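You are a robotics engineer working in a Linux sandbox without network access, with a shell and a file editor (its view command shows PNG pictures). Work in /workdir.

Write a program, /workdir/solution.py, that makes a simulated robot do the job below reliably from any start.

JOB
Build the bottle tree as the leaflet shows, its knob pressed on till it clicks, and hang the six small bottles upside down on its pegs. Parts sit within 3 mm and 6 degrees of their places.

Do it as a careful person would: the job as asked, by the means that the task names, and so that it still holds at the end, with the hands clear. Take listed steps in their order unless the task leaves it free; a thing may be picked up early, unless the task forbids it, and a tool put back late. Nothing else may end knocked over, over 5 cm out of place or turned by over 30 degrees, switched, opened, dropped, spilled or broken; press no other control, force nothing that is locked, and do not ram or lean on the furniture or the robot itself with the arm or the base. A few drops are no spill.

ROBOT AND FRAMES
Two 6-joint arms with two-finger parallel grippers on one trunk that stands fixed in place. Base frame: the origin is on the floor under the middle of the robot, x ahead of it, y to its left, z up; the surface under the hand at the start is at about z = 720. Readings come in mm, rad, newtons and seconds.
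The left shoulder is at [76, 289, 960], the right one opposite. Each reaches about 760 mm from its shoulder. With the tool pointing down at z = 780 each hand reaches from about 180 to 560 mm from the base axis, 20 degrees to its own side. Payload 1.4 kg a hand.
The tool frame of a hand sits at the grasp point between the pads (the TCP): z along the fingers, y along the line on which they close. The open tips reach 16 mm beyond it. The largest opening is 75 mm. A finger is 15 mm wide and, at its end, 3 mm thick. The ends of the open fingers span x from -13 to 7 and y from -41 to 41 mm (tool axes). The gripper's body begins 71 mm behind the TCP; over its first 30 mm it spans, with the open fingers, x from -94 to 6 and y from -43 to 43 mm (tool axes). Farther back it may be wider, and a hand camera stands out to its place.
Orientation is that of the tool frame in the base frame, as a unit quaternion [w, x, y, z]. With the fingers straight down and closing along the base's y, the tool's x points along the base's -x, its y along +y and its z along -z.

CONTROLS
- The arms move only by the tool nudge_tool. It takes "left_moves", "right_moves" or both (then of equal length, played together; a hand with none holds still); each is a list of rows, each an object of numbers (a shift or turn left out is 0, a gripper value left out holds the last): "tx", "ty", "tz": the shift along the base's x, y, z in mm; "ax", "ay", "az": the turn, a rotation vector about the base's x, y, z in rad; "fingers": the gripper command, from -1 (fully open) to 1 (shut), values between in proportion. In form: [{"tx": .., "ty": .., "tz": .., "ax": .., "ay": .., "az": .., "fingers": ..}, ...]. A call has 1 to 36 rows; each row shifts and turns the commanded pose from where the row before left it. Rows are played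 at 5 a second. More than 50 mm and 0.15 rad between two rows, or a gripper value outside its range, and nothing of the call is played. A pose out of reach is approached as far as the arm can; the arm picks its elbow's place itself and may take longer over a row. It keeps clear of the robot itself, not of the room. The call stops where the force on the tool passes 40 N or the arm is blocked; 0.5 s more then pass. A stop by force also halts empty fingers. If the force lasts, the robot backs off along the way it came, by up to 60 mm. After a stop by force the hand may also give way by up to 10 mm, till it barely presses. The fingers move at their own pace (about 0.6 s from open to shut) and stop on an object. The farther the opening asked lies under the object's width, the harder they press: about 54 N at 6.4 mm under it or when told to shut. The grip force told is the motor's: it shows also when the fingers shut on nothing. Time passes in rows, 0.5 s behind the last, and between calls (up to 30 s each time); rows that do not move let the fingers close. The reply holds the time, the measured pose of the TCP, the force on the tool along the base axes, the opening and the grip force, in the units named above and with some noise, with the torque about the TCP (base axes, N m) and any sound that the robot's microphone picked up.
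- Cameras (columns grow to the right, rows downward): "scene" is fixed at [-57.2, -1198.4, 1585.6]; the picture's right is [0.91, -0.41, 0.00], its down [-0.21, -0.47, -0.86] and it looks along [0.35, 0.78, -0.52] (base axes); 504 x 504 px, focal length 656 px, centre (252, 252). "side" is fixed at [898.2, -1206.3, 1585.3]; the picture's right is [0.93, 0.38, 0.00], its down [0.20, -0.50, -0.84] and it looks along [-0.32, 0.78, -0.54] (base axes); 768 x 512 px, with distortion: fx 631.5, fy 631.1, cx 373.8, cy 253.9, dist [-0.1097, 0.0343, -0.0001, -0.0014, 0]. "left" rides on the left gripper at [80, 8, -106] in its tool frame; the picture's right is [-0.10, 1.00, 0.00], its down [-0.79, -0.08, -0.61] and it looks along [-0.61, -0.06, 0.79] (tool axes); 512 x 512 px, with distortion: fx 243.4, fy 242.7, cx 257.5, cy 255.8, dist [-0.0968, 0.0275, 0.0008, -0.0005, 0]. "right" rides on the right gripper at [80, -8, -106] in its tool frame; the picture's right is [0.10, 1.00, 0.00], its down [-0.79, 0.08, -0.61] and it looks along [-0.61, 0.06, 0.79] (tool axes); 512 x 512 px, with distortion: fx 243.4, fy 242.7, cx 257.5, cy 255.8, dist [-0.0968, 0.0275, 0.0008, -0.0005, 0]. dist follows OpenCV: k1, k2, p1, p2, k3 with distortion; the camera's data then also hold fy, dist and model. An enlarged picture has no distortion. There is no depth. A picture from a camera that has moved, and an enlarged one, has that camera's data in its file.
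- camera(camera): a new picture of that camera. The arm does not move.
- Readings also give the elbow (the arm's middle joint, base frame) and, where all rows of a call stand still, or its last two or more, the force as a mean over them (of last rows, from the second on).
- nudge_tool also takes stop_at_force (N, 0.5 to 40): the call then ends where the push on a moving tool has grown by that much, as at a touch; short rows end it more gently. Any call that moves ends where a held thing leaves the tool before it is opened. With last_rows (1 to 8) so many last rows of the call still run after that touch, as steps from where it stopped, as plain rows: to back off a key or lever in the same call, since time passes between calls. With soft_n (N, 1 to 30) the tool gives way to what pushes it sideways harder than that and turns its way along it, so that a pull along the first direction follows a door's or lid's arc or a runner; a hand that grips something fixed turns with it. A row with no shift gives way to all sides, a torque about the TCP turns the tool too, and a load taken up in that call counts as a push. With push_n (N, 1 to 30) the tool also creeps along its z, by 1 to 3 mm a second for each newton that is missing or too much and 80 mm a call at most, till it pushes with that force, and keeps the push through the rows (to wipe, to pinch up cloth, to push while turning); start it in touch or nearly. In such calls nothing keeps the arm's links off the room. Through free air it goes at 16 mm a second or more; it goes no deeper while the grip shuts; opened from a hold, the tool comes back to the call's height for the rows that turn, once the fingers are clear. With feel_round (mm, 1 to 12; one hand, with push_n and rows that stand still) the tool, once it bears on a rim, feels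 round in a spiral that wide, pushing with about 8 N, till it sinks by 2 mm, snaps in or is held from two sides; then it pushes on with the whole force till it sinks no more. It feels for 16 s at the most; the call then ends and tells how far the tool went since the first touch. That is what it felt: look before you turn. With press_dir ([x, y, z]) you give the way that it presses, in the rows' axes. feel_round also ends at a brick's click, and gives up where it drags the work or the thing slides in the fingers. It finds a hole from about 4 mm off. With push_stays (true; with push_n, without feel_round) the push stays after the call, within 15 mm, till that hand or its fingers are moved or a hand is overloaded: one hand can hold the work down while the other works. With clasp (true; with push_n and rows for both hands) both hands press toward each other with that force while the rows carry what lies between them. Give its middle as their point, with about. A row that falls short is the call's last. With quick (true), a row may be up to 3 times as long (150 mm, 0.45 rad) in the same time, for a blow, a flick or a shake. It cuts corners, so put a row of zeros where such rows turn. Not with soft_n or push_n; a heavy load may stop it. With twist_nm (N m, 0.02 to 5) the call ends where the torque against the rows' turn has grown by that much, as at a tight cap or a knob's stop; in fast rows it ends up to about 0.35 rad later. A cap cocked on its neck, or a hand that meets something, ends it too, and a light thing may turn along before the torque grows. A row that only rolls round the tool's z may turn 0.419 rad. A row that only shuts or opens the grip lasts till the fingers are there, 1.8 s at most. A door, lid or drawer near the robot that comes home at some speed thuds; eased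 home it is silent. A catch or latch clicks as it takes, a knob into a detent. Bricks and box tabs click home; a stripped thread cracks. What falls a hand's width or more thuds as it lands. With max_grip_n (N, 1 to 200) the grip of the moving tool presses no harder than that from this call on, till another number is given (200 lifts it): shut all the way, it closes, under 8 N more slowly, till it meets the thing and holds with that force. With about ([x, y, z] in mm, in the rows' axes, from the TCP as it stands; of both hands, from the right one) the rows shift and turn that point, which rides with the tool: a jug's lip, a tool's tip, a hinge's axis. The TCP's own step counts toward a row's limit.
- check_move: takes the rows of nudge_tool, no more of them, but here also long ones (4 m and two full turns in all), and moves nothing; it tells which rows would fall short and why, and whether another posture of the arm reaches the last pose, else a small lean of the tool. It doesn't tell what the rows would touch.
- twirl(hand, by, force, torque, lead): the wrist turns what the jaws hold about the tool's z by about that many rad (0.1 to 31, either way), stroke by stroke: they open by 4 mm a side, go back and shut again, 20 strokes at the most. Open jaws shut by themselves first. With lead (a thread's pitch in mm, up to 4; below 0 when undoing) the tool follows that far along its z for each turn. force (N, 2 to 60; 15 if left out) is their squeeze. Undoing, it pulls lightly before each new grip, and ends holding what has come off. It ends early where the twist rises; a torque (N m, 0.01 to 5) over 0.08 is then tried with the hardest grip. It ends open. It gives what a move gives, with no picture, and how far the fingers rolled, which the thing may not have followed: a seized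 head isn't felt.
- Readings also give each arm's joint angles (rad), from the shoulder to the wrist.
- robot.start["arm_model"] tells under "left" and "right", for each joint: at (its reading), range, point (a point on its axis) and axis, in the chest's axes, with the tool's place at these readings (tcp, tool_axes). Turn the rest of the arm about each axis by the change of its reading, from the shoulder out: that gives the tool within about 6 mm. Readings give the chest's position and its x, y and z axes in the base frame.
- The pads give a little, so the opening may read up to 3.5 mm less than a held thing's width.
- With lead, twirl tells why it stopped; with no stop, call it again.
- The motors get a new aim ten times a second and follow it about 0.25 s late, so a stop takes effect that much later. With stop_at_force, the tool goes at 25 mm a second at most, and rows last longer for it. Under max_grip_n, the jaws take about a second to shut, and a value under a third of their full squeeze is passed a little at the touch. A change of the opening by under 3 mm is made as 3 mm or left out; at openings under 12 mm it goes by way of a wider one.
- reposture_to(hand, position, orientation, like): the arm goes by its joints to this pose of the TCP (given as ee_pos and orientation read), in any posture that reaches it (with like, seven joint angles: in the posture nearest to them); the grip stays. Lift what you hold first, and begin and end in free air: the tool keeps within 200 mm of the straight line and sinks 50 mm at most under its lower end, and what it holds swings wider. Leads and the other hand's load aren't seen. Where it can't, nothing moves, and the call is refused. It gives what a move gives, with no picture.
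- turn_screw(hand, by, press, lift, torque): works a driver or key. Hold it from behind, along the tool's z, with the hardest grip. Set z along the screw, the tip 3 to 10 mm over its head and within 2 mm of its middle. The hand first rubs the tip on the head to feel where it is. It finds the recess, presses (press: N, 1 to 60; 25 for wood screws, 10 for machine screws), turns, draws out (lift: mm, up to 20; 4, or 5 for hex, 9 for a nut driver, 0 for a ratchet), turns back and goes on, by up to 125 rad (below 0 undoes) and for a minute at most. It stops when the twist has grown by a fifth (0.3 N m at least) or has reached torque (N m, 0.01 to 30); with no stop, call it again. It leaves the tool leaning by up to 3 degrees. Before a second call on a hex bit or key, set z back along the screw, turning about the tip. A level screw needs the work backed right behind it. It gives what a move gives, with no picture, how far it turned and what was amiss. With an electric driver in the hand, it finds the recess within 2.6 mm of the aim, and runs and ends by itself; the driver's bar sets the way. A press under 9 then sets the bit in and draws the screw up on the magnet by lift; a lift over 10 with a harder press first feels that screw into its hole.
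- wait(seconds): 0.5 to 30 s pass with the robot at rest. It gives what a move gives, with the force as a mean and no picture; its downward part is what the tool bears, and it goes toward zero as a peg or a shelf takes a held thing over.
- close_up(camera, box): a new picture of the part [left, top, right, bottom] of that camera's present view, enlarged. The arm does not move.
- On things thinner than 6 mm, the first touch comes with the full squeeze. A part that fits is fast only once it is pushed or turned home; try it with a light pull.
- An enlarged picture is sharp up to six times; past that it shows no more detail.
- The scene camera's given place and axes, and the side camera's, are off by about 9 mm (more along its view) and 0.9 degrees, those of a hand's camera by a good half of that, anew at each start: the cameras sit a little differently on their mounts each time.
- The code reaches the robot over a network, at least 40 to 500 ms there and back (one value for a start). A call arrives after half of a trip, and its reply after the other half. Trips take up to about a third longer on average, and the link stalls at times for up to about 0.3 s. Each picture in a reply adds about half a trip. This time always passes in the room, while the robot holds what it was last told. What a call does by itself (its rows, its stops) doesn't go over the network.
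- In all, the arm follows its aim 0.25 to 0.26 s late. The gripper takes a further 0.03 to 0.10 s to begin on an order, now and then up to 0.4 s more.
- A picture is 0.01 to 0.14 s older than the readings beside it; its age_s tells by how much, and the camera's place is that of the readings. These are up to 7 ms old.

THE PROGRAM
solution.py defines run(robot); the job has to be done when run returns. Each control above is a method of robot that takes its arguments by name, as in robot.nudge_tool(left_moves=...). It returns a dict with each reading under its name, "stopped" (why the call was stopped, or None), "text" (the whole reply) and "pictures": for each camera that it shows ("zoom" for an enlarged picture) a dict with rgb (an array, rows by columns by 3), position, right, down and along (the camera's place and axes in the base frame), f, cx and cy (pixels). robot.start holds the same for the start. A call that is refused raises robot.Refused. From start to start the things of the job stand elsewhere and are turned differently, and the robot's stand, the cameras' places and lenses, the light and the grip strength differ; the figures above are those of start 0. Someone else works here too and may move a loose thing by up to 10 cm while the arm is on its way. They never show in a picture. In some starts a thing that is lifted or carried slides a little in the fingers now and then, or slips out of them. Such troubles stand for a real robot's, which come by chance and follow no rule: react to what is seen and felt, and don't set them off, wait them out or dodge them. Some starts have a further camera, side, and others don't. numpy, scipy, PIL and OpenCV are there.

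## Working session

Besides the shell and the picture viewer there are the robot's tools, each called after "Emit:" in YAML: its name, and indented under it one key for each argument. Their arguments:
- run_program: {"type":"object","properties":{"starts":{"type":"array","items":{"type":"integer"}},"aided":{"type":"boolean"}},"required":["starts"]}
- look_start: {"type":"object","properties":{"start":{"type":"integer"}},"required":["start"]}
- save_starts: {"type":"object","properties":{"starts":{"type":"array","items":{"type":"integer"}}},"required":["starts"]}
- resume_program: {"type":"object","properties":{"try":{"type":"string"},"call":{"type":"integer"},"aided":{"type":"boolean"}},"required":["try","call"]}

Start 0 reads:
t: 0.0
left_ee_pos: [321.3, 93.1, 957.5]
left_orientation: [0.005, 0.005, 1.0, 0.0]
left_wrist_force: [-0.1, 0.9, -0.7]
left_wrist_torque: [-0.01, 0.01, 0.01]
left_gripper_width: 74.9
left_grip_force: 0.0
left_joint angles: [0.599, 0.367, 0.0, 1.477, 1.29, 1.576, 0.588]
left_elbow: [155.0, 235.0, 1206.0]
right_ee_pos: [306.9, -127.0, 998.3]
right_orientation: [-0.001, -0.009, 1.0, 0.009]
right_wrist_force: [0.4, 0.2, -0.2]
right_wrist_torque: [-0.02, 0.03, -0.02]
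right_gripper_width: 74.9
right_grip_force: 0.1
right_joint angles: [0.531, 0.253, 0.0, 1.468, 1.414, 1.555, 0.513]
right_elbow: [134.0, -256.0, 1216.0]
chest position: [0.1, -0.1, 959.9]
chest axes: [[1.0, 0.0, 0.0], [0.0, 1.0, 0.0], [0.0, 0.0, 1.0]]
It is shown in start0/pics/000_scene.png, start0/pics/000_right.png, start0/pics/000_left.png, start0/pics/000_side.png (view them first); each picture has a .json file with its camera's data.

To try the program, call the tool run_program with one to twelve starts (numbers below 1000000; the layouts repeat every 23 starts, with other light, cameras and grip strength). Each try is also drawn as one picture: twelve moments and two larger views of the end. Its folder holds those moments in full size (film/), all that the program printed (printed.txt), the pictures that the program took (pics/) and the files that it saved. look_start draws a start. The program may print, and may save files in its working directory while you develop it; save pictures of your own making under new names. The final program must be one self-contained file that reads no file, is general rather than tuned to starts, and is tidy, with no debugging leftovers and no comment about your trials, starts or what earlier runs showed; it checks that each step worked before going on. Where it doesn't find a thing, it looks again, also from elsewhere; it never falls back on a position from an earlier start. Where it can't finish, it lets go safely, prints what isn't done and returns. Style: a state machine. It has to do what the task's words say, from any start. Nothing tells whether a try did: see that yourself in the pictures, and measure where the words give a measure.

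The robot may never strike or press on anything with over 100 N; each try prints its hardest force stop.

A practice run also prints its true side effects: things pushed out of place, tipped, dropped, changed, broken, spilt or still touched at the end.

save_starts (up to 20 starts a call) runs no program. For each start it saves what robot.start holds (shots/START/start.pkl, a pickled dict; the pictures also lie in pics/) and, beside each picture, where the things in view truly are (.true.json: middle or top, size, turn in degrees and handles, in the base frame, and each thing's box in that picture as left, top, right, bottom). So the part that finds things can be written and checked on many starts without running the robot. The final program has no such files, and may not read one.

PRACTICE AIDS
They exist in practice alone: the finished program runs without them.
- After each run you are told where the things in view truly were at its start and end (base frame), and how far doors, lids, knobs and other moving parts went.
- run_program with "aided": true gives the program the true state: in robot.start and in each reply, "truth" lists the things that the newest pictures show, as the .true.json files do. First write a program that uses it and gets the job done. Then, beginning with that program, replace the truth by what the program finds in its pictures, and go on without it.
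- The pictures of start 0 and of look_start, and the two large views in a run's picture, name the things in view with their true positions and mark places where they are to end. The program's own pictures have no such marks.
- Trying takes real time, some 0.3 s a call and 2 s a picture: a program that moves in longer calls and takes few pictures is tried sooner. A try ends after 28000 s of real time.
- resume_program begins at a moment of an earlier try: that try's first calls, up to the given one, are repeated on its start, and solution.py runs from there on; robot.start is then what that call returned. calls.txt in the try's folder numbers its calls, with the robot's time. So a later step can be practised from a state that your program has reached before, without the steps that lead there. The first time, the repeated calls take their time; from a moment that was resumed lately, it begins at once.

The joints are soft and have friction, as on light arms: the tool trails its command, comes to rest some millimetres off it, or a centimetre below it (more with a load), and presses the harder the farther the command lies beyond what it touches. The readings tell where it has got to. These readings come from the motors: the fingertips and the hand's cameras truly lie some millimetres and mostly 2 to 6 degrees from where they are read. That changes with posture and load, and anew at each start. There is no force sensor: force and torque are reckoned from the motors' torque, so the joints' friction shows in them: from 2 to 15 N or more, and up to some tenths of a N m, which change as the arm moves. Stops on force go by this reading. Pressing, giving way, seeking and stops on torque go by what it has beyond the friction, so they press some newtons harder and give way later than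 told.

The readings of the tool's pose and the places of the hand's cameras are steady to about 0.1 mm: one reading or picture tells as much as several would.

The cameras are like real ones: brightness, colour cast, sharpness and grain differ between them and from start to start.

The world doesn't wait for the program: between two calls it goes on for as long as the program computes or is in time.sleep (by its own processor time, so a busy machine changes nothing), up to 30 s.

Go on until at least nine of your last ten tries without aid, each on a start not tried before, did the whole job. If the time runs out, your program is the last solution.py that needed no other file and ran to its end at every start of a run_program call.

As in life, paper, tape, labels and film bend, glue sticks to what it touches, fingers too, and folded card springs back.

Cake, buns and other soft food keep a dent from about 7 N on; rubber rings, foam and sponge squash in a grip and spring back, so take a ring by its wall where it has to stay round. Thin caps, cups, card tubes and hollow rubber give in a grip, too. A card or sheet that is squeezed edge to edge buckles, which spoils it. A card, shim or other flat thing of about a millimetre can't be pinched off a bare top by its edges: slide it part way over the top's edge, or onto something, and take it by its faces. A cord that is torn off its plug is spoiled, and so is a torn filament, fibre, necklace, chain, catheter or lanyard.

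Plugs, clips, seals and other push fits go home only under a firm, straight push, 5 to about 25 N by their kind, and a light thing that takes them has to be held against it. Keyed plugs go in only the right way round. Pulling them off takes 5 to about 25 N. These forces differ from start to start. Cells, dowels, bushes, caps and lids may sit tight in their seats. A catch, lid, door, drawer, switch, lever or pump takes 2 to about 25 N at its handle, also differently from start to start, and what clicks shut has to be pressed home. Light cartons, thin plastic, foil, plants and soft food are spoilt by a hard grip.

```bash
cd /workdir; ls -laR . | head -60; nproc; free -g; python3 -c "import numpy, scipy, cv2, PIL; print(numpy.__version__, scipy.__version__, cv2.__version__, PIL.__version__)"; python3 --version
```

```text
.:
total 16
drwxr-xr-x  4 agent agent 4096 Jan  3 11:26 .
drwxr-xr-x 22 root  root  4096 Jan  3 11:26 ..
drwxr-xr-x  2 agent agent 4096 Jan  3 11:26 pics
drwxr-xr-x  3 agent agent 4096 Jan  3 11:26 start0

./pics:
total 8
drwxr-xr-x 2 agent agent 4096 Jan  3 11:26 .
drwxr-xr-x 4 agent agent 4096 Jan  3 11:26 ..

./start0:
total 12
drwxr-xr-x 3 agent agent 4096 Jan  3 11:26 .
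drwxr-xr-x 4 agent agent 4096 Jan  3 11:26 ..
drwxr-xr-x 2 agent agent 4096 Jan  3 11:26 pics

./start0/pics:
total 1640
drwxr-xr-x 2 agent agent   4096 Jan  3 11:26 .
drwxr-xr-x 3 agent agent   4096 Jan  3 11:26 ..
-rw-r--r-- 1 agent agent    276 Jan  1  1970 000_left.json
-rw-r--r-- 1 agent agent 374131 Jan  1  1970 000_left.png
-rw-r--r-- 1 agent agent    275 Jan  1  1970 000_right.json
-rw-r--r-- 1 agent agent 332604 Jan  1  1970 000_right.png
-rw-r--r-- 1 agent agent    197 Jan  1  1970 000_scene.json
-rw-r--r-- 1 agent agent 363265 Jan  1  1970 000_scene.png
-rw-r--r-- 1 agent agent    277 Jan  1  1970 000_side.json
-rw-r--r-- 1 agent agent 574450 Jan  1  1970 000_side.png
2
               total        used        free      shared  buff/cache   available
Mem:               3           0           3           0           0           3
Swap:              0           0           0
2.3.5 1.16.1 4.12.0 12.3.0
Python 3.13.15
```

View /workdir/start0/pics/000_scene.png

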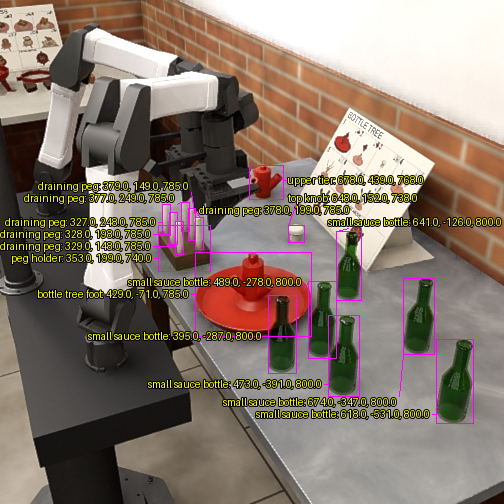

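View /workdir/start0/pics/000_right.png

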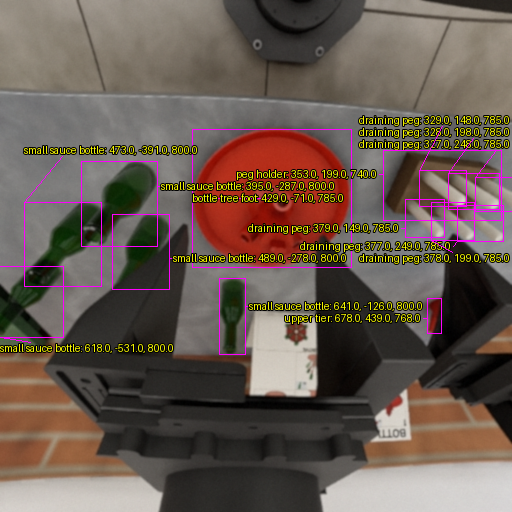

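View /workdir/start0/pics/000_left.png

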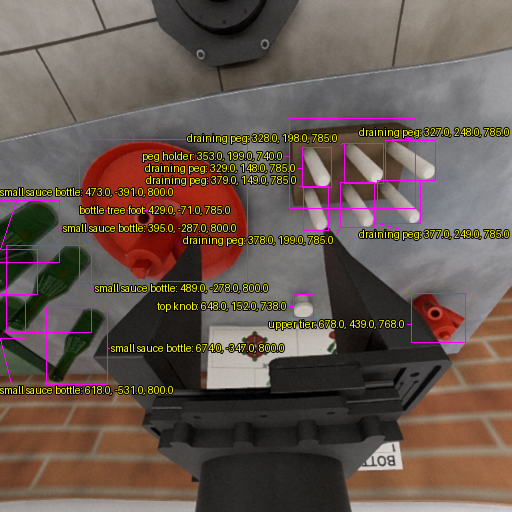

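View /workdir/start0/pics/000_side.png

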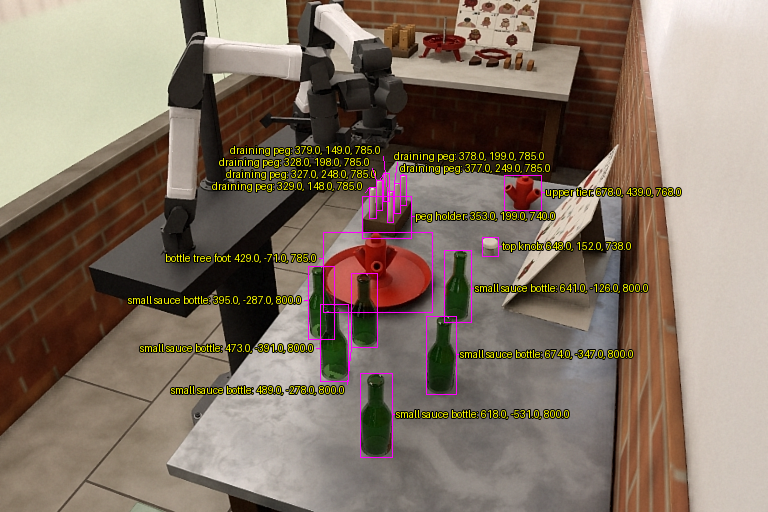

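Emit:
save_starts:
  starts: [0,1,2,3,4,5,6,7,8,9,10,11,12,13,14,15,16,17,18,19]

```text
shots/0: start.pkl, pics/000_scene.true.json, pics/000_right.true.json, pics/000_left.true.json, pics/000_side.true.json
shots/1: start.pkl, pics/000_scene.true.json, pics/000_right.true.json, pics/000_left.true.json, pics/000_side.true.json
shots/2: start.pkl, pics/000_scene.true.json, pics/000_right.true.json, pics/000_left.true.json, pics/000_side.true.json
shots/3: start.pkl, pics/000_scene.true.json, pics/000_right.true.json, pics/000_left.true.json, pics/000_side.true.json
shots/4: start.pkl, pics/000_scene.true.json, pics/000_right.true.json, pics/000_left.true.json, pics/000_side.true.json
shots/5: start.pkl, pics/000_scene.true.json, pics/000_right.true.json, pics/000_left.true.json, pics/000_side.true.json
shots/6: start.pkl, pics/000_scene.true.json, pics/000_right.true.json, pics/000_left.true.json, pics/000_side.true.json
shots/7: start.pkl, pics/000_scene.true.json, pics/000_right.true.json, pics/000_left.true.json, pics/000_side.true.json
shots/8: start.pkl, pics/000_scene.true.json, pics/000_right.true.json, pics/000_left.true.json, pics/000_side.true.json
shots/9: start.pkl, pics/000_scene.true.json, pics/000_right.true.json, pics/000_left.true.json, pics/000_side.true.json
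shots/10: start.pkl, pics/000_scene.true.json, pics/000_right.true.json, pics/000_left.true.json, pics/000_side.true.json
shots/11: start.pkl, pics/000_scene.true.json, pics/000_right.true.json, pics/000_left.true.json, pics/000_side.true.json
shots/12: start.pkl, pics/000_scene.true.json, pics/000_right.true.json, pics/000_left.true.json, pics/000_side.true.json
shots/13: start.pkl, pics/000_scene.true.json, pics/000_right.true.json, pics/000_left.true.json, pics/000_side.true.json
shots/14: start.pkl, pics/000_scene.true.json, pics/000_right.true.json, pics/000_left.true.json, pics/000_side.true.json
shots/15: start.pkl, pics/000_scene.true.json, pics/000_right.true.json, pics/000_left.true.json, pics/000_side.true.json
shots/16: start.pkl, pics/000_scene.true.json, pics/000_right.true.json, pics/000_left.true.json, pics/000_side.true.json
shots/17: start.pkl, pics/000_scene.true.json, pics/000_right.true.json, pics/000_left.true.json, pics/000_side.true.json
shots/18: start.pkl, pics/000_scene.true.json, pics/000_right.true.json, pics/000_left.true.json, pics/000_side.true.json
shots/19: start.pkl, pics/000_scene.true.json, pics/000_right.true.json, pics/000_left.true.json, pics/000_side.true.json
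```

```bash
cd /workdir; cat start0/pics/*.json; echo; ls -R shots | head -40
```

```text
{"position": [240.8, 102.5, 1062.7], "right": [0.1094, 0.994, -0.0005], "down": [0.7785, -0.0853, 0.6219], "along": [0.6182, -0.0685, -0.7831], "f": 243.4, "cx": 257.5, "cy": 255.8, "fy": 242.7, "dist": [-0.0968, 0.0275, 0.0008, -0.0005, 0], "model": "radial", "age_s": 0.105}{"position": [228.4, -138.7, 1103.7], "right": [-0.1143, 0.9933, 0.016], "down": [0.7859, 0.0805, 0.6131], "along": [0.6077, 0.0827, -0.7898], "f": 243.4, "cx": 257.5, "cy": 255.8, "fy": 242.7, "dist": [-0.0968, 0.0275, 0.0008, -0.0005, 0], "model": "radial", "age_s": 0.098}{"position": [-57.2, -1198.4, 1585.6], "right": [0.9139, -0.406, 0.0], "down": [-0.2092, -0.4708, -0.8571], "along": [0.3479, 0.7833, -0.5152], "f": 655.6, "cx": 252.0, "cy": 252.0, "age_s": 0.112}{"position": [898.2, -1206.3, 1585.3], "right": [0.9266, 0.3761, 0.0], "down": [0.2039, -0.5024, -0.8403], "along": [-0.3161, 0.7786, -0.5422], "f": 631.5, "cx": 373.8, "cy": 253.9, "fy": 631.1, "dist": [-0.1097, 0.0343, -0.0001, -0.0014, 0], "model": "radial", "age_s": 0.101}
shots:
0
1
10
11
12
13
14
15
16
17
18
19
2
3
4
5
6
7
8
9

shots/0:
pics
start.pkl

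shots/0/pics:
000_left.json
000_left.png
000_left.true.json
000_right.json
000_right.png
000_right.true.json
000_scene.json
000_scene.png
000_scene.true.json
000_side.json
000_side.png
000_side.true.json
```

```bash
cd /workdir; cat shots/0/pics/000_scene.true.json; echo; python3 -c "
import pickle, pprint, numpy as np
d=pickle.load(open('shots/0/start.pkl','rb'))
for k,v in d.items():
    if k=='pictures':
        for c,p in v.items():
            print(c,{a:(b if a!='rgb' else b.shape) for a,b in p.items()})
    else:
        print(k, ':', v)
"
```

```text
{"time_s": 0.0, "things": [{"name": "bottle tree foot", "centre": [429.0, -71.0, 785.0], "size": [260.0, 260.0, 130.0], "yaw": -94.0, "tilt": 0, "foot_top_z": [720.0, 850.0], "box": [195, 252, 311, 336]}, {"name": "upper tier", "centre": [678.0, 439.0, 768.0], "size": [106.0, 96.0, 97.0], "yaw": 0.0, "tilt": 0, "foot_top_z": [720.0, 817.0], "box": [249, 165, 283, 199]}, {"name": "draining peg", "centre": [327.0, 248.0, 785.0], "size": [15.0, 15.0, 115.0], "yaw": -89.0, "tilt": 0, "foot_top_z": [728.0, 843.0], "box": [162, 204, 170, 235]}, {"name": "small sauce bottle", "centre": [641.0, -126.0, 800.0], "size": [53.0, 53.0, 160.0], "yaw": 43.0, "tilt": 0, "foot_top_z": [720.0, 880.0], "box": [336, 231, 361, 300]}, {"name": "draining peg", "centre": [377.0, 249.0, 785.0], "size": [15.0, 15.0, 115.0], "yaw": -89.0, "tilt": 0, "foot_top_z": [728.0, 843.0], "box": [181, 202, 189, 231]}, {"name": "small sauce bottle", "centre": [473.0, -391.0, 800.0], "size": [53.0, 53.0, 160.0], "yaw": 170.0, "tilt": 0, "foot_top_z": [720.0, 880.0], "box": [328, 315, 359, 396]}, {"name": "draining peg", "centre": [328.0, 198.0, 785.0], "size": [15.0, 15.0, 115.0], "yaw": -89.0, "tilt": 0, "foot_top_z": [728.0, 843.0], "box": [169, 212,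 177, 244]}, {"name": "small sauce bottle", "centre": [674.0, -347.0, 800.0], "size": [53.0, 53.0, 160.0], "yaw": 139.0, "tilt": 0, "foot_top_z": [720.0, 880.0], "box": [403, 278, 434, 354]}, {"name": "draining peg", "centre": [378.0, 199.0, 785.0], "size": [15.0, 15.0, 115.0], "yaw": -89.0, "tilt": 0, "foot_top_z": [728.0, 843.0], "box": [188, 208, 195, 240]}, {"name": "small sauce bottle", "centre": [395.0, -287.0, 800.0], "size": [53.0, 53.0, 160.0], "yaw": 154.0, "tilt": 0, "foot_top_z": [720.0, 880.0], "box": [268, 295, 296, 373]}, {"name": "draining peg", "centre": [329.0, 148.0, 785.0], "size": [15.0, 15.0, 115.0], "yaw": -89.0, "tilt": 0, "foot_top_z": [728.0, 843.0], "box": [175, 221, 183, 254]}, {"name": "small sauce bottle", "centre": [489.0, -278.0, 800.0], "size": [53.0, 53.0, 160.0], "yaw": -141.0, "tilt": 0, "foot_top_z": [720.0, 880.0], "box": [308, 281, 336, 358]}, {"name": "draining peg", "centre": [379.0, 149.0, 785.0], "size": [15.0, 15.0, 115.0], "yaw": -89.0, "tilt": 0, "foot_top_z": [728.0, 843.0], "box": [195, 217, 203, 249]}, {"name": "small sauce bottle", "centre": [618.0, -531.0, 800.0], "size": [53.0, 53.0, 160.0], "yaw": 17.0, "tilt": 0, "foot_top_z": [720.0, 880.0], "box": [436, 339, 473, 423]}, {"name": "top knob", "centre": [648.0, 152.0, 738.0], "size": [40.0, 40.0, 36.0], "yaw": 50.0, "tilt": 0, "foot_top_z": [720.0, 756.0], "box": [288, 225, 304, 242]}, {"name": "peg holder", "centre": [353.0, 199.0, 740.0], "size": [140.0, 90.0, 40.0], "yaw": -89.0, "tilt": 0, "foot_top_z": [720.0, 760.0], "box": [158, 225, 210, 271]}]}
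stopped : None
text : t: 0.0
left_ee_pos: [321.3, 93.1, 957.5]
left_orientation: [0.005, 0.005, 1.0, 0.0]
left_wrist_force: [-0.1, 0.9, -0.7]
left_wrist_torque: [-0.01, 0.01, 0.01]
left_gripper_width: 74.9
left_grip_force: 0.0
left_joint angles: [0.599, 0.367, 0.0, 1.477, 1.29, 1.576, 0.588]
left_elbow: [155.0, 235.0, 1206.0]
right_ee_pos: [306.9, -127.0, 998.3]
right_orientation: [-0.001, -0.009, 1.0, 0.009]
right_wrist_force: [0.4, 0.2, -0.2]
right_wrist_torque: [-0.02, 0.03, -0.02]
right_gripper_width: 74.9
right_grip_force: 0.1
right_joint angles: [0.531, 0.253, 0.0, 1.468, 1.414, 1.555, 0.513]
right_elbow: [134.0, -256.0, 1216.0]
chest position: [0.1, -0.1, 959.9]
chest axes: [[1.0, 0.0, 0.0], [0.0, 1.0, 0.0], [0.0, 0.0, 1.0]]
t : 0.0
left_ee_pos : [321.3, 93.1, 957.5]
left_orientation : [0.005, 0.005, 1.0, 0.0]
left_wrist_force : [-0.1, 0.9, -0.7]
left_wrist_torque : [-0.01, 0.01, 0.01]
left_gripper_width : 74.9
left_grip_force : 0.0
left_joint angles : [0.599, 0.367, 0.0, 1.477, 1.29, 1.576, 0.588]
left_elbow : [155.0, 235.0, 1206.0]
right_ee_pos : [306.9, -127.0, 998.3]
right_orientation : [-0.001, -0.009, 1.0, 0.009]
right_wrist_force : [0.4, 0.2, -0.2]
right_wrist_torque : [-0.02, 0.03, -0.02]
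right_gripper_width : 74.9
right_grip_force : 0.1
right_joint angles : [0.531, 0.253, 0.0, 1.468, 1.414, 1.555, 0.513]
right_elbow : [134.0, -256.0, 1216.0]
chest position : [0.1, -0.1, 959.9]
chest axes : [[1.0, 0.0, 0.0], [0.0, 1.0, 0.0], [0.0, 0.0, 1.0]]
scene {'position': array([  -57.2, -1198.4,  1585.6]), 'right': array([ 0.9139, -0.406 ,  0.    ]), 'down': array([-0.2092, -0.4708, -0.8571]), 'along': array([ 0.3479,  0.7833, -0.5152]), 'f': 655.6, 'cx': 252.0, 'cy': 252.0, 'age_s': 0.112, 'rgb': (504, 504, 3)}
right {'position': array([ 228.4, -138.7, 1103.7]), 'right': array([-0.1143,  0.9933,  0.016 ]), 'down': array([0.7859, 0.0805, 0.6131]), 'along': array([ 0.6077,  0.0827, -0.7898]), 'f': 243.4, 'cx': 257.5, 'cy': 255.8, 'fy': 242.7, 'dist': array([-0.0968,  0.0275,  0.0008, -0.0005,  0.    ]), 'model': 'radial', 'age_s': 0.098, 'rgb': (512, 512, 3)}
left {'position': array([ 240.8,  102.5, 1062.7]), 'right': array([ 1.094e-01,  9.940e-01, -5.000e-04]), 'down': array([ 0.7785, -0.0853,  0.6219]), 'along': array([ 0.6182, -0.0685, -0.7831]), 'f': 243.4, 'cx': 257.5, 'cy': 255.8, 'fy': 242.7, 'dist': array([-0.0968,  0.0275,  0.0008, -0.0005,  0.    ]), 'model': 'radial', 'age_s': 0.105, 'rgb': (512, 512, 3)}
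side {'position': array([  898.2, -1206.3,  1585.3]), 'right': array([0.9266, 0.3761, 0.    ]), 'down': array([ 0.2039, -0.5024, -0.8403]), 'along': array([-0.3161,  0.7786, -0.5422]), 'f': 631.5, 'cx': 373.8, 'cy': 253.9, 'fy': 631.1, 'dist': array([-1.097e-01,  3.430e-02, -1.000e-04, -1.400e-03,  0.000e+00]), 'model': 'radial', 'age_s': 0.101, 'rgb': (512, 768, 3)}
arm_model : {'left': {'at': [0.59952, 0.36687, 0.0, 1.47602, 1.2891, 1.57656, 0.58853], 'range': [[-2.58309, 3.01942], [-1.53589, 2.05949], [0.0, 0.0], [0.03491, 3.05433], [-1.53589, 1.53589], [0.03491, 3.10669], [-2.05949, 2.05949]], 'point': [[60.0, 300.0, -40.9], [76.5, 288.7, 0.0], [76.5, 288.7, 0.0], [154.7, 235.3, 246.4], [362.8, 93.0, 238.4], [396.0, 70.3, 164.8], [363.8, 92.6, 129.1]], 'axis': [[0.0, 0.0, -1.0], [0.5642, 0.8256, 0.0], [0.0, 0.0, 0.0], [0.5642, 0.8256, 0.0], [0.5642, 0.8256, 0.0], [0.8256, -0.5642, 0.0097], [-0.0113, 0.0007, 0.9999]], 'slides': [False, False, False, False, False, False, False], 'tcp': [321.3, 93.0, -2.4], 'tool_axes': [[-0.9999, 0.011, -0.0113], [0.011, 0.9999, -0.0005], [0.0113, -0.0007, -0.9999]]}, 'right': {'at': [0.53093, 0.2529, 0.0, 1.46695, 1.41459, 1.55526, 0.5133], 'range': [[-2.58309, 3.01942], [-1.53589, 2.05949], [0.0, 0.0], [0.03491, 3.05433], [-1.53589, 1.53589], [0.03491, 3.10669], [-2.05949, 2.05949]], 'point': [[60.0, -300.0, -40.9], [77.2, -289.9, 0.0], [77.2, -289.9, 0.0], [134.2, -256.4, 255.6], [350.8, -129.2, 278.6], [385.3, -109.0, 204.8], [351.2, -128.4, 169.3]], 'axis': [[0.0, 0.0, 1.0], [-0.5063, 0.8623, 0.0], [0.0, 0.0, 0.0], [-0.5063, 0.8623, 0.0], [-0.5063, 0.8623, 0.0], [-0.8623, -0.5063, -0.0072], [-0.0017, 0.017, -0.9999]], 'slides': [False, False, False, False, False, False, False], 'tcp': [307.0, -126.9, 38.3], 'tool_axes': [[-0.9998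, -0.0177, 0.0014], [-0.0177, 0.9997, 0.017], [-0.0017, 0.017, -0.9999]]}}
```

Emit:
save_starts:
  starts: [20,21,22,23,24,25,26,27,28,29,30,31,32,33,34,35,36,37,38,39]

```text
shots/20: start.pkl, pics/000_scene.true.json, pics/000_right.true.json, pics/000_left.true.json, pics/000_side.true.json
shots/21: start.pkl, pics/000_scene.true.json, pics/000_right.true.json, pics/000_left.true.json, pics/000_side.true.json
shots/22: start.pkl, pics/000_scene.true.json, pics/000_right.true.json, pics/000_left.true.json, pics/000_side.true.json
shots/23: start.pkl, pics/000_scene.true.json, pics/000_right.true.json, pics/000_left.true.json, pics/000_side.true.json
shots/24: start.pkl, pics/000_scene.true.json, pics/000_right.true.json, pics/000_left.true.json, pics/000_side.true.json
shots/25: start.pkl, pics/000_scene.true.json, pics/000_right.true.json, pics/000_left.true.json, pics/000_side.true.json
shots/26: start.pkl, pics/000_scene.true.json, pics/000_right.true.json, pics/000_left.true.json, pics/000_side.true.json
shots/27: start.pkl, pics/000_scene.true.json, pics/000_right.true.json, pics/000_left.true.json, pics/000_side.true.json
shots/28: start.pkl, pics/000_scene.true.json, pics/000_right.true.json, pics/000_left.true.json, pics/000_side.true.json
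shots/29: start.pkl, pics/000_scene.true.json, pics/000_right.true.json, pics/000_left.true.json, pics/000_side.true.json
shots/30: start.pkl, pics/000_scene.true.json, pics/000_right.true.json, pics/000_left.true.json, pics/000_side.true.json
shots/31: start.pkl, pics/000_scene.true.json, pics/000_right.true.json, pics/000_left.true.json, pics/000_side.true.json
shots/32: start.pkl, pics/000_scene.true.json, pics/000_right.true.json, pics/000_left.true.json, pics/000_side.true.json
shots/33: start.pkl, pics/000_scene.true.json, pics/000_right.true.json, pics/000_left.true.json, pics/000_side.true.json
shots/34: start.pkl, pics/000_scene.true.json, pics/000_right.true.json, pics/000_left.true.json, pics/000_side.true.json
shots/35: start.pkl, pics/000_scene.true.json, pics/000_right.true.json, pics/000_left.true.json, pics/000_side.true.json
shots/36: start.pkl, pics/000_scene.true.json, pics/000_right.true.json, pics/000_left.true.json, pics/000_side.true.json
shots/37: start.pkl, pics/000_scene.true.json, pics/000_right.true.json, pics/000_left.true.json, pics/000_side.true.json
shots/38: start.pkl, pics/000_scene.true.json, pics/000_right.true.json, pics/000_left.true.json, pics/000_side.true.json
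shots/39: start.pkl, pics/000_scene.true.json, pics/000_right.true.json, pics/000_left.true.json, pics/000_side.true.json
```

```bash
cd /workdir; mkdir -p tools tmp; cat > tools/summ.py <<'E'
import json,glob,pickle,sys
import numpy as np
def things(s):
    T={}
    for f in sorted(glob.glob(f'/workdir/shots/{s}/pics/*.true.json')):
        for t in json.load(open(f))['things']:
            T[(t['name'],tuple(t['centre']))]=t
    return list(T.values())
if __name__=='__main__':
  for s in range(0,40):
    d=pickle.load(open(f'shots/{s}/start.pkl','rb'))
    T=things(s)
    print('---',s,list(d['pictures']), d['left_ee_pos'],d['right_ee_pos'], d['chest position'], np.round(d['pictures']['scene']['position']))
    if s>=23 and s>26: continue
    for n in sorted(set(t['name'] for t in T)):
        L=[t for t in T if t['name']==n]
        print('  ',n,len(L),L[0]['size'],L[0]['foot_top_z'],[ (int(t['centre'][0]),int(t['centre'][1])) +((t['yaw'],) if n in('bottle tree foot','upper tier','peg holder') else ()) for t in L] if n!='draining peg' else '')
E
python3 tools/summ.py
```

```text
--- 0 ['scene', 'right', 'left', 'side'] [321.3, 93.1, 957.5] [306.9, -127.0, 998.3] [0.1, -0.1, 959.9] [  -57. -1198.  1586.]
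   bottle tree foot 1 [260.0, 260.0, 130.0] [720.0, 850.0] [(429, -71, -94.0)]
   draining peg 6 [15.0, 15.0, 115.0] [728.0, 843.0] 
   peg holder 1 [140.0, 90.0, 40.0] [720.0, 760.0] [(353, 199, -89.0)]
   small sauce bottle 6 [53.0, 53.0, 160.0] [720.0, 880.0] [(641, -126), (473, -391), (674, -347), (395, -287), (489, -278), (618, -531)]
   top knob 1 [40.0, 40.0, 36.0] [720.0, 756.0] [(648, 152)]
   upper tier 1 [106.0, 96.0, 97.0] [720.0, 817.0] [(678, 439, 0.0)]
--- 1 ['scene', 'right', 'left', 'side'] [262.8, 460.9, 955.4] [261.6, -467.5, 973.3] [0.1, 0.1, 960.1] [ 244.  598. 1622.]
   bottle tree foot 1 [260.0, 260.0, 130.0] [720.0, 850.0] [(547, -56, 90.0)]
   draining peg 6 [15.0, 15.0, 115.0] [728.0, 843.0] 
   peg holder 1 [140.0, 90.0, 40.0] [720.0, 760.0] [(480, 217, -102.0)]
   small sauce bottle 6 [53.0, 53.0, 160.0] [720.0, 880.0] [(345, -59), (399, -533), (452, -385), (430, -263), (542, -286), (599, -397)]
   top knob 1 [40.0, 40.0, 36.0] [720.0, 756.0] [(674, 311)]
   upper tier 1 [106.0, 96.0, 97.0] [720.0, 817.0] [(639, 173, 108.0)]
--- 2 ['scene', 'right', 'left', 'side'] [276.5, 437.5, 954.0] [245.2, -489.7, 991.6] [0.1, 0.0, 959.8] [ 553.  754. 1479.]
   bottle tree foot 1 [260.0, 260.0, 130.0] [720.0, 850.0] [(586, -46, 168.0)]
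   draining peg 6 [15.0, 15.0, 115.0] [728.0, 843.0] 
   peg holder 1 [140.0, 90.0, 40.0] [720.0, 760.0] [(485, 254, -103.0)]
   small sauce bottle 6 [53.0, 53.0, 160.0] [720.0, 880.0] [(484, -313), (456, -589), (685, -328), (624, -432), (493, -415), (365, -470)]
   top knob 1 [40.0, 40.0, 36.0] [720.0, 756.0] [(665, 277)]
   upper tier 1 [106.0, 96.0, 97.0] [720.0, 817.0] [(365, -33, 102.0)]
--- 3 ['scene', 'right', 'left', 'side'] [292.5, 165.0, 1002.5] [264.9, -457.0, 954.6] [0.0, -0.1, 960.1] [ 226. -703. 1613.]
   bottle tree foot 1 [260.0, 260.0, 130.0] [720.0, 850.0] [(486, -38, -76.0)]
   draining peg 6 [15.0, 15.0, 115.0] [728.0, 843.0] 
   peg holder 1 [140.0, 90.0, 40.0] [720.0, 760.0] [(352, 253, -74.0)]
   small sauce bottle 6 [53.0, 53.0, 160.0] [720.0, 880.0] [(689, -48), (514, -353), (445, -242), (606, -252), (702, -352), (573, -487)]
   top knob 1 [40.0, 40.0, 36.0] [720.0, 756.0] [(537, 426)]
   upper tier 1 [106.0, 96.0, 97.0] [720.0, 817.0] [(511, 234, 91.0)]
--- 4 ['scene', 'right', 'left', 'side'] [313.3, 114.8, 958.1] [292.8, -157.4, 1024.1] [0.1, -0.1, 960.0] [ -64. 1325. 1880.]
   bottle tree foot 1 [260.0, 260.0, 130.0] [720.0, 850.0] [(453, -14, -179.0)]
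   draining peg 6 [15.0, 15.0, 115.0] [728.0, 843.0] 
   peg holder 1 [140.0, 90.0, 40.0] [720.0, 760.0] [(326, 213, -95.0)]
   small sauce bottle 6 [53.0, 53.0, 160.0] [720.0, 880.0] [(466, -332), (765, -338), (382, -416), (588, -209), (740, -215), (486, -470)]
   top knob 1 [40.0, 40.0, 36.0] [720.0, 756.0] [(532, 381)]
   upper tier 1 [106.0, 96.0, 97.0] [720.0, 817.0] [(487, 266, 165.0)]
--- 5 ['scene', 'right', 'left', 'side'] [247.0, 480.5, 954.6] [315.1, -101.1, 958.1] [-0.0, -0.0, 960.1] [ 364. 1162. 1616.]
   bottle tree foot 1 [260.0, 260.0, 130.0] [720.0, 850.0] [(427, 4, -105.0)]
   draining peg 6 [15.0, 15.0, 115.0] [728.0, 843.0] 
   peg holder 1 [140.0, 90.0, 40.0] [720.0, 760.0] [(487, 278, -94.0)]
   small sauce bottle 6 [53.0, 53.0, 160.0] [720.0, 880.0] [(756, 5), (572, -244), (697, -210), (441, -259), (685, -420), (545, -389)]
   top knob 1 [40.0, 40.0, 36.0] [720.0, 756.0] [(398, 482)]
   upper tier 1 [106.0, 96.0, 97.0] [720.0, 817.0] [(523, 480, -37.0)]
--- 6 ['scene', 'right', 'left', 'side'] [252.3, 473.9, 955.4] [266.8, -452.2, 954.8] [0.0, 0.1, 960.1] [ 247.  587. 1691.]
   bottle tree foot 1 [260.0, 260.0, 130.0] [720.0, 850.0] [(501, 58, 87.0)]
   draining peg 6 [15.0, 15.0, 115.0] [728.0, 843.0] 
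   peg holder 1 [140.0, 90.0, 40.0] [720.0, 760.0] [(439, 308, -71.0)]
   small sauce bottle 6 [53.0, 53.0, 160.0] [720.0, 880.0] [(497, -144), (510, -298), (691, -73), (522, -405), (420, -413), (684, -288)]
   top knob 1 [40.0, 40.0, 36.0] [720.0, 756.0] [(494, 512)]
   upper tier 1 [106.0, 96.0, 97.0] [720.0, 817.0] [(581, 341, -8.0)]
--- 7 ['scene', 'right', 'left', 'side'] [324.6, 84.3, 958.0] [305.9, -550.3, 957.7] [-0.0, 0.1, 960.0] [-228.  958. 2130.]
   bottle tree foot 1 [260.0, 260.0, 130.0] [720.0, 850.0] [(470, -71, -74.0)]
   draining peg 6 [15.0, 15.0, 115.0] [728.0, 843.0] 
   peg holder 1 [140.0, 90.0, 40.0] [720.0, 760.0] [(347, 207, -111.0)]
   small sauce bottle 6 [53.0, 53.0, 160.0] [720.0, 880.0] [(485, -379), (375, -481), (576, -449), (679, -94), (636, -300), (464, -297)]
   top knob 1 [40.0, 40.0, 36.0] [720.0, 756.0] [(621, 335)]
   upper tier 1 [106.0, 96.0, 97.0] [720.0, 817.0] [(379, 384, 93.0)]
--- 8 ['scene', 'right', 'left', 'side'] [292.6, 413.7, 952.2] [217.3, -504.0, 954.0] [0.1, -0.1, 960.1] [  62.  637. 1970.]
   bottle tree foot 1 [260.0, 260.0, 130.0] [720.0, 850.0] [(537, -128, -93.0)]
   draining peg 6 [15.0, 15.0, 115.0] [728.0, 843.0] 
   peg holder 1 [140.0, 90.0, 40.0] [720.0, 760.0] [(444, 137, -121.0)]
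   small sauce bottle 6 [53.0, 53.0, 160.0] [720.0, 880.0] [(498, -357), (488, -513), (412, -607), (650, -345), (592, -573), (398, -507)]
   top knob 1 [40.0, 40.0, 36.0] [720.0, 756.0] [(601, 116)]
   upper tier 1 [106.0, 96.0, 97.0] [720.0, 817.0] [(613, 333, 11.0)]
--- 9 ['scene', 'right', 'left', 'side'] [343.4, 299.4, 956.8] [271.4, -37.3, 957.3] [0.2, 0.1, 960.0] [ 147. -644. 1945.]
   bottle tree foot 1 [260.0, 260.0, 130.0] [720.0, 850.0] [(398, 158, -83.0)]
   draining peg 6 [15.0, 15.0, 115.0] [728.0, 843.0] 
   peg holder 1 [140.0, 90.0, 40.0] [720.0, 760.0] [(330, 423, -84.0)]
   small sauce bottle 6 [53.0, 53.0, 160.0] [720.0, 880.0] [(453, -161), (678, 89), (380, -49), (624, -288), (567, -50), (664, -187)]
   top knob 1 [40.0, 40.0, 36.0] [720.0, 756.0] [(502, 575)]
   upper tier 1 [106.0, 96.0, 97.0] [720.0, 817.0] [(566, 381, 99.0)]
--- 10 ['scene', 'right', 'left', 'side'] [300.8, 388.4, 979.7] [305.2, -251.7, 1011.0] [-0.1, -0.2, 960.0] [-353. -880. 2317.]
   bottle tree foot 1 [260.0, 260.0, 130.0] [720.0, 850.0] [(447, -109, -5.0)]
   draining peg 6 [15.0, 15.0, 115.0] [728.0, 843.0] 
   peg holder 1 [140.0, 90.0, 40.0] [720.0, 760.0] [(461, 168, -74.0)]
   small sauce bottle 6 [53.0, 53.0, 160.0] [720.0, 880.0] [(332, -421), (435, -519), (285, -648), (312, -511), (451, -398), (648, -364)]
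   top knob 1 [40.0, 40.0, 36.0] [720.0, 756.0] [(608, 216)]
   upper tier 1 [106.0, 96.0, 97.0] [720.0, 817.0] [(612, 94, 158.0)]
--- 11 ['scene', 'right', 'left', 'side'] [288.5, 416.2, 954.8] [273.2, -575.1, 958.3] [0.1, 0.1, 960.0] [ 300. -773. 1620.]
   bottle tree foot 1 [260.0, 260.0, 130.0] [720.0, 850.0] [(598, -88, 86.0)]
   draining peg 6 [15.0, 15.0, 115.0] [728.0, 843.0] 
   peg holder 1 [140.0, 90.0, 40.0] [720.0, 760.0] [(503, 171, -78.0)]
   small sauce bottle 6 [53.0, 53.0, 160.0] [720.0, 880.0] [(420, -286), (393, -96), (500, -311), (441, -502), (699, -285), (632, -408)]
   top knob 1 [40.0, 40.0, 36.0] [720.0, 756.0] [(638, 279)]
   upper tier 1 [106.0, 96.0, 97.0] [720.0, 817.0] [(674, 160, -140.0)]
--- 12 ['scene', 'right', 'left', 'side'] [323.2, 81.3, 957.9] [309.1, -538.2, 957.4] [0.1, -0.1, 960.0] [ 384.  620. 1652.]
   bottle tree foot 1 [260.0, 260.0, 130.0] [720.0, 850.0] [(500, -49, -93.0)]
   draining peg 6 [15.0, 15.0, 115.0] [728.0, 843.0] 
   peg holder 1 [140.0, 90.0, 40.0] [720.0, 760.0] [(410, 198, -121.0)]
   small sauce bottle 6 [53.0, 53.0, 160.0] [720.0, 880.0] [(511, -277), (383, -499), (679, -374), (707, -173), (398, -269), (437, -380)]
   top knob 1 [40.0, 40.0, 36.0] [720.0, 756.0] [(549, 448)]
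   upper tier 1 [106.0, 96.0, 97.0] [720.0, 817.0] [(572, 186, 88.0)]
--- 13 ['scene', 'right', 'left', 'side'] [298.7, 390.4, 955.4] [304.3, -251.5, 1011.5] [-0.1, 0.1, 960.0] [ -528. -1671.  2182.]
   bottle tree foot 1 [260.0, 260.0, 130.0] [720.0, 850.0] [(485, -162, -171.0)]
   draining peg 6 [15.0, 15.0, 115.0] [728.0, 843.0] 
   peg holder 1 [140.0, 90.0, 40.0] [720.0, 760.0] [(434, 137, -100.0)]
   small sauce bottle 6 [53.0, 53.0, 160.0] [720.0, 880.0] [(408, -378), (358, -493), (604, -602), (499, -430), (710, -217), (822, -227)]
   top knob 1 [40.0, 40.0, 36.0] [720.0, 756.0] [(616, 330)]
   upper tier 1 [106.0, 96.0, 97.0] [720.0, 817.0] [(617, 98, -162.0)]
--- 14 ['scene', 'right', 'left', 'side'] [329.3, 219.9, 1003.7] [281.4, -434.9, 954.6] [-0.1, -0.1, 960.1] [ 803.  703. 1578.]
   bottle tree foot 1 [260.0, 260.0, 130.0] [720.0, 850.0] [(413, 3, 1.0)]
   draining peg 6 [15.0, 15.0, 115.0] [728.0, 843.0] 
   peg holder 1 [140.0, 90.0, 40.0] [720.0, 760.0] [(430, 265, -89.0)]
   small sauce bottle 6 [53.0, 53.0, 160.0] [720.0, 880.0] [(416, -249), (635, -106), (486, -330), (600, 137), (609, -324), (337, -378)]
   top knob 1 [40.0, 40.0, 36.0] [720.0, 756.0] [(389, 470)]
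   upper tier 1 [106.0, 96.0, 97.0] [720.0, 817.0] [(564, 248, -3.0)]
--- 15 ['scene', 'right', 'left', 'side'] [260.1, 471.0, 1002.8] [269.6, -458.1, 986.2] [0.1, -0.1, 960.1] [ 234.  637. 1684.]
   bottle tree foot 1 [260.0, 260.0, 130.0] [720.0, 850.0] [(519, 8, -5.0)]
   draining peg 6 [15.0, 15.0, 115.0] [728.0, 843.0] 
   peg holder 1 [140.0, 90.0, 40.0] [720.0, 760.0] [(534, 279, -117.0)]
   small sauce bottle 6 [53.0, 53.0, 160.0] [720.0, 880.0] [(518, -241), (419, -335), (741, -261), (438, -208), (556, -356), (780, -363)]
   top knob 1 [40.0, 40.0, 36.0] [720.0, 756.0] [(656, 339)]
   upper tier 1 [106.0, 96.0, 97.0] [720.0, 817.0] [(384, 465, -40.0)]
--- 16 ['scene', 'right', 'left', 'side'] [264.5, 456.9, 980.3] [319.6, -529.2, 959.6] [0.1, -0.0, 960.2] [ 394.  812. 1411.]
   bottle tree foot 1 [260.0, 260.0, 130.0] [720.0, 850.0] [(477, -14, -93.0)]
   draining peg 6 [15.0, 15.0, 115.0] [728.0, 843.0] 
   peg holder 1 [140.0, 90.0, 40.0] [720.0, 760.0] [(483, 255, -74.0)]
   small sauce bottle 6 [53.0, 53.0, 160.0] [720.0, 880.0] [(445, -236), (659, -174), (592, -254), (733, -288), (474, -338), (654, -389)]
   top knob 1 [40.0, 40.0, 36.0] [720.0, 756.0] [(562, 414)]
   upper tier 1 [106.0, 96.0, 97.0] [720.0, 817.0] [(650, 220, 37.0)]
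--- 17 ['scene', 'right', 'left', 'side'] [272.2, 42.2, 958.2] [336.5, -207.1, 957.3] [0.1, -0.1, 960.0] [ 172. 1358. 1862.]
   bottle tree foot 1 [260.0, 260.0, 130.0] [720.0, 850.0] [(388, -39, -179.0)]
   draining peg 6 [15.0, 15.0, 115.0] [728.0, 843.0] 
   peg holder 1 [140.0, 90.0, 40.0] [720.0, 760.0] [(337, 203, -92.0)]
   small sauce bottle 6 [53.0, 53.0, 160.0] [720.0, 880.0] [(351, -335), (435, -409), (653, -464), (463, -312), (330, -463), (682, -163)]
   top knob 1 [40.0, 40.0, 36.0] [720.0, 756.0] [(452, 376)]
   upper tier 1 [106.0, 96.0, 97.0] [720.0, 817.0] [(592, 178, 88.0)]
--- 18 ['scene', 'right', 'left', 'side'] [279.3, 441.9, 954.4] [303.8, -550.3, 959.2] [0.1, 0.2, 960.1] [ 302.  565. 1699.]
   bottle tree foot 1 [260.0, 260.0, 130.0] [720.0, 850.0] [(564, -50, -3.0)]
   draining peg 6 [15.0, 15.0, 115.0] [728.0, 843.0] 
   peg holder 1 [140.0, 90.0, 40.0] [720.0, 760.0] [(464, 204, -83.0)]
   small sauce bottle 6 [53.0, 53.0, 160.0] [720.0, 880.0] [(439, -232), (759, -233), (484, -467), (553, -326), (708, -420), (391, -432)]
   top knob 1 [40.0, 40.0, 36.0] [720.0, 756.0] [(608, 446)]
   upper tier 1 [106.0, 96.0, 97.0] [720.0, 817.0] [(597, 182, 172.0)]
--- 19 ['scene', 'right', 'left', 'side'] [324.2, 92.3, 956.2] [237.7, -491.4, 989.0] [0.0, 0.1, 960.0] [-263.  684. 1749.]
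   bottle tree foot 1 [260.0, 260.0, 130.0] [720.0, 850.0] [(461, -38, -91.0)]
   draining peg 6 [15.0, 15.0, 115.0] [728.0, 843.0] 
   peg holder 1 [140.0, 90.0, 40.0] [720.0, 760.0] [(430, 261, -118.0)]
   small sauce bottle 6 [53.0, 53.0, 160.0] [720.0, 880.0] [(456, -502), (377, -395), (378, -303), (531, -297), (457, -266), (610, -376)]
   top knob 1 [40.0, 40.0, 36.0] [720.0, 756.0] [(540, 391)]
   upper tier 1 [106.0, 96.0, 97.0] [720.0, 817.0] [(607, 209, -52.0)]
--- 20 ['scene', 'right', 'left', 'side'] [292.2, 414.6, 955.9] [269.9, -577.3, 957.8] [-0.1, -0.0, 960.1] [ 430.  568. 1627.]
   bottle tree foot 1 [260.0, 260.0, 130.0] [720.0, 850.0] [(539, -102, -104.0)]
   draining peg 6 [15.0, 15.0, 115.0] [728.0, 843.0] 
   peg holder 1 [140.0, 90.0, 40.0] [720.0, 760.0] [(396, 182, -100.0)]
   small sauce bottle 6 [53.0, 53.0, 160.0] [720.0, 880.0] [(699, -384), (446, -312), (444, -420), (559, -447), (356, -356), (521, -558)]
   top knob 1 [40.0, 40.0, 36.0] [720.0, 756.0] [(342, 28)]
   upper tier 1 [106.0, 96.0, 97.0] [720.0, 817.0] [(540, 157, -106.0)]
--- 21 ['scene', 'right', 'left', 'side'] [306.6, 125.7, 982.1] [259.5, -465.8, 954.3] [0.1, 0.1, 960.0] [  79.  702. 1936.]
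   bottle tree foot 1 [260.0, 260.0, 130.0] [720.0, 850.0] [(523, -14, -83.0)]
   draining peg 6 [15.0, 15.0, 115.0] [728.0, 843.0] 
   peg holder 1 [140.0, 90.0, 40.0] [720.0, 760.0] [(391, 298, -82.0)]
   small sauce bottle 6 [53.0, 53.0, 160.0] [720.0, 880.0] [(506, -365), (739, -202), (386, -404), (645, -212), (502, -229), (401, -298)]
   top knob 1 [40.0, 40.0, 36.0] [720.0, 756.0] [(623, 348)]
   upper tier 1 [106.0, 96.0, 97.0] [720.0, 817.0] [(579, 221, -26.0)]
--- 22 ['scene', 'right', 'left', 'side'] [312.7, 241.3, 955.3] [269.2, -61.5, 956.9] [0.2, 0.1, 960.0] [ 862.  702. 1996.]
   bottle tree foot 1 [260.0, 260.0, 130.0] [720.0, 850.0] [(468, 64, 86.0)]
   draining peg 6 [15.0, 15.0, 115.0] [728.0, 843.0] 
   peg holder 1 [140.0, 90.0, 40.0] [720.0, 760.0] [(318, 328, -84.0)]
   small sauce bottle 6 [53.0, 53.0, 160.0] [720.0, 880.0] [(368, -373), (589, -150), (410, -279), (272, 5), (597, -332), (632, -441)]
   top knob 1 [40.0, 40.0, 36.0] [720.0, 756.0] [(640, 450)]
   upper tier 1 [106.0, 96.0, 97.0] [720.0, 817.0] [(455, 340, -179.0)]
--- 23 ['scene', 'right', 'left', 'side'] [305.8, 130.3, 957.1] [349.4, -183.9, 956.4] [0.0, -0.1, 960.0] [ -77.  641. 2046.]
   bottle tree foot 1 [260.0, 260.0, 130.0] [720.0, 850.0] [(429, -71, -94.0)]
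   draining peg 6 [15.0, 15.0, 115.0] [728.0, 843.0] 
   peg holder 1 [140.0, 90.0, 40.0] [720.0, 760.0] [(353, 199, -89.0)]
   small sauce bottle 6 [53.0, 53.0, 160.0] [720.0, 880.0] [(641, -126), (473, -391), (674, -347), (395, -287), (489, -278), (618, -531)]
   top knob 1 [40.0, 40.0, 36.0] [720.0, 756.0] [(648, 152)]
   upper tier 1 [106.0, 96.0, 97.0] [720.0, 817.0] [(678, 439, 0.0)]
--- 24 ['scene', 'right', 'left', 'side'] [264.4, 456.3, 1003.7] [258.7, -464.1, 953.9] [0.0, -0.3, 960.0] [ 429.  769. 1447.]
   bottle tree foot 1 [260.0, 260.0, 130.0] [720.0, 850.0] [(547, -56, 90.0)]
   draining peg 6 [15.0, 15.0, 115.0] [728.0, 843.0] 
   peg holder 1 [140.0, 90.0, 40.0] [720.0, 760.0] [(480, 217, -102.0)]
   small sauce bottle 6 [53.0, 53.0, 160.0] [720.0, 880.0] [(345, -59), (399, -533), (452, -385), (430, -263), (542, -286), (599, -397)]
   top knob 1 [40.0, 40.0, 36.0] [720.0, 756.0] [(674, 311)]
   upper tier 1 [106.0, 96.0, 97.0] [720.0, 817.0] [(639, 173, 108.0)]
--- 25 ['scene', 'right', 'left', 'side'] [278.9, 434.7, 1001.6] [298.2, -553.1, 959.8] [0.0, 0.1, 959.8] [ 132.  443. 1721.]
   bottle tree foot 1 [260.0, 260.0, 130.0] [720.0, 850.0] [(586, -46, 168.0)]
   draining peg 6 [15.0, 15.0, 115.0] [728.0, 843.0] 
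   peg holder 1 [140.0, 90.0, 40.0] [720.0, 760.0] [(485, 254, -103.0)]
   small sauce bottle 6 [53.0, 53.0, 160.0] [720.0, 880.0] [(484, -313), (456, -589), (685, -328), (624, -432), (493, -415), (365, -470)]
   top knob 1 [40.0, 40.0, 36.0] [720.0, 756.0] [(665, 277)]
   upper tier 1 [106.0, 96.0, 97.0] [720.0, 817.0] [(365, -33, 102.0)]
--- 26 ['scene', 'right', 'left', 'side'] [313.0, 108.8, 956.7] [265.8, -459.2, 955.0] [0.0, 0.1, 960.0] [ 286.  775. 1428.]
   bottle tree foot 1 [260.0, 260.0, 130.0] [720.0, 850.0] [(486, -38, -76.0)]
   draining peg 6 [15.0, 15.0, 115.0] [728.0, 843.0] 
   peg holder 1 [140.0, 90.0, 40.0] [720.0, 760.0] [(352, 253, -74.0)]
   small sauce bottle 6 [53.0, 53.0, 160.0] [720.0, 880.0] [(689, -48), (514, -353), (445, -242), (606, -252), (702, -352), (573, -487)]
   top knob 1 [40.0, 40.0, 36.0] [720.0, 756.0] [(537, 425)]
   upper tier 1 [106.0, 96.0, 97.0] [720.0, 817.0] [(511, 234, 91.0)]
--- 27 ['scene', 'right', 'left', 'side'] [317.0, 103.6, 958.1] [250.9, -477.2, 994.2] [0.1, -0.1, 960.0] [  31. 1062. 1572.]
--- 28 ['scene', 'right', 'left', 'side'] [248.4, 482.0, 954.3] [313.0, -107.2, 958.0] [0.1, 0.0, 959.8] [ 106.  760. 1968.]
--- 29 ['scene', 'right', 'left', 'side'] [257.2, 472.0, 988.9] [272.1, -451.9, 1008.4] [0.0, -0.1, 959.9] [ 766.  637. 1617.]
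--- 30 ['scene', 'right', 'left', 'side'] [274.0, 442.7, 952.4] [244.1, -478.3, 1003.2] [-0.1, -0.1, 960.0] [ 701.  735. 1387.]
--- 31 ['scene', 'right', 'left', 'side'] [290.3, 410.7, 977.9] [269.9, -580.6, 957.2] [-0.1, -0.0, 960.0] [ 588. -989. 1398.]
--- 32 ['scene', 'right', 'left', 'side'] [320.1, 232.8, 956.6] [270.6, -35.2, 957.9] [0.0, -0.2, 959.9] [ 517.  790. 1599.]
--- 33 ['scene', 'right', 'left', 'side'] [301.8, 387.4, 984.8] [195.1, -516.3, 975.5] [0.2, 0.1, 960.0] [  67.  396. 1673.]
--- 34 ['scene', 'right', 'left', 'side'] [290.1, 415.4, 955.7] [273.4, -575.6, 958.2] [0.1, 0.1, 959.9] [ 270. -744. 1637.]
--- 35 ['scene', 'right', 'left', 'side'] [269.2, 447.5, 953.6] [250.7, -476.9, 954.5] [-0.0, 0.1, 960.2] [  706. -1148.  1580.]
--- 36 ['scene', 'right', 'left', 'side'] [299.8, 389.8, 956.1] [340.1, -252.2, 992.9] [-0.1, -0.1, 960.1] [ 540.  712. 1439.]
--- 37 ['scene', 'right', 'left', 'side'] [319.8, 235.9, 1025.4] [280.9, -431.5, 955.0] [-0.0, -0.3, 959.9] [ -75. -676. 1954.]
--- 38 ['scene', 'right', 'left', 'side'] [320.2, 528.3, 958.1] [268.0, -456.7, 953.9] [0.2, -0.1, 960.0] [ 807.  777. 1506.]
--- 39 ['scene', 'right', 'left', 'side'] [268.8, 460.9, 1010.1] [256.9, -467.7, 954.3] [-0.1, 0.0, 959.9] [ 218. 1038. 1671.]
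```

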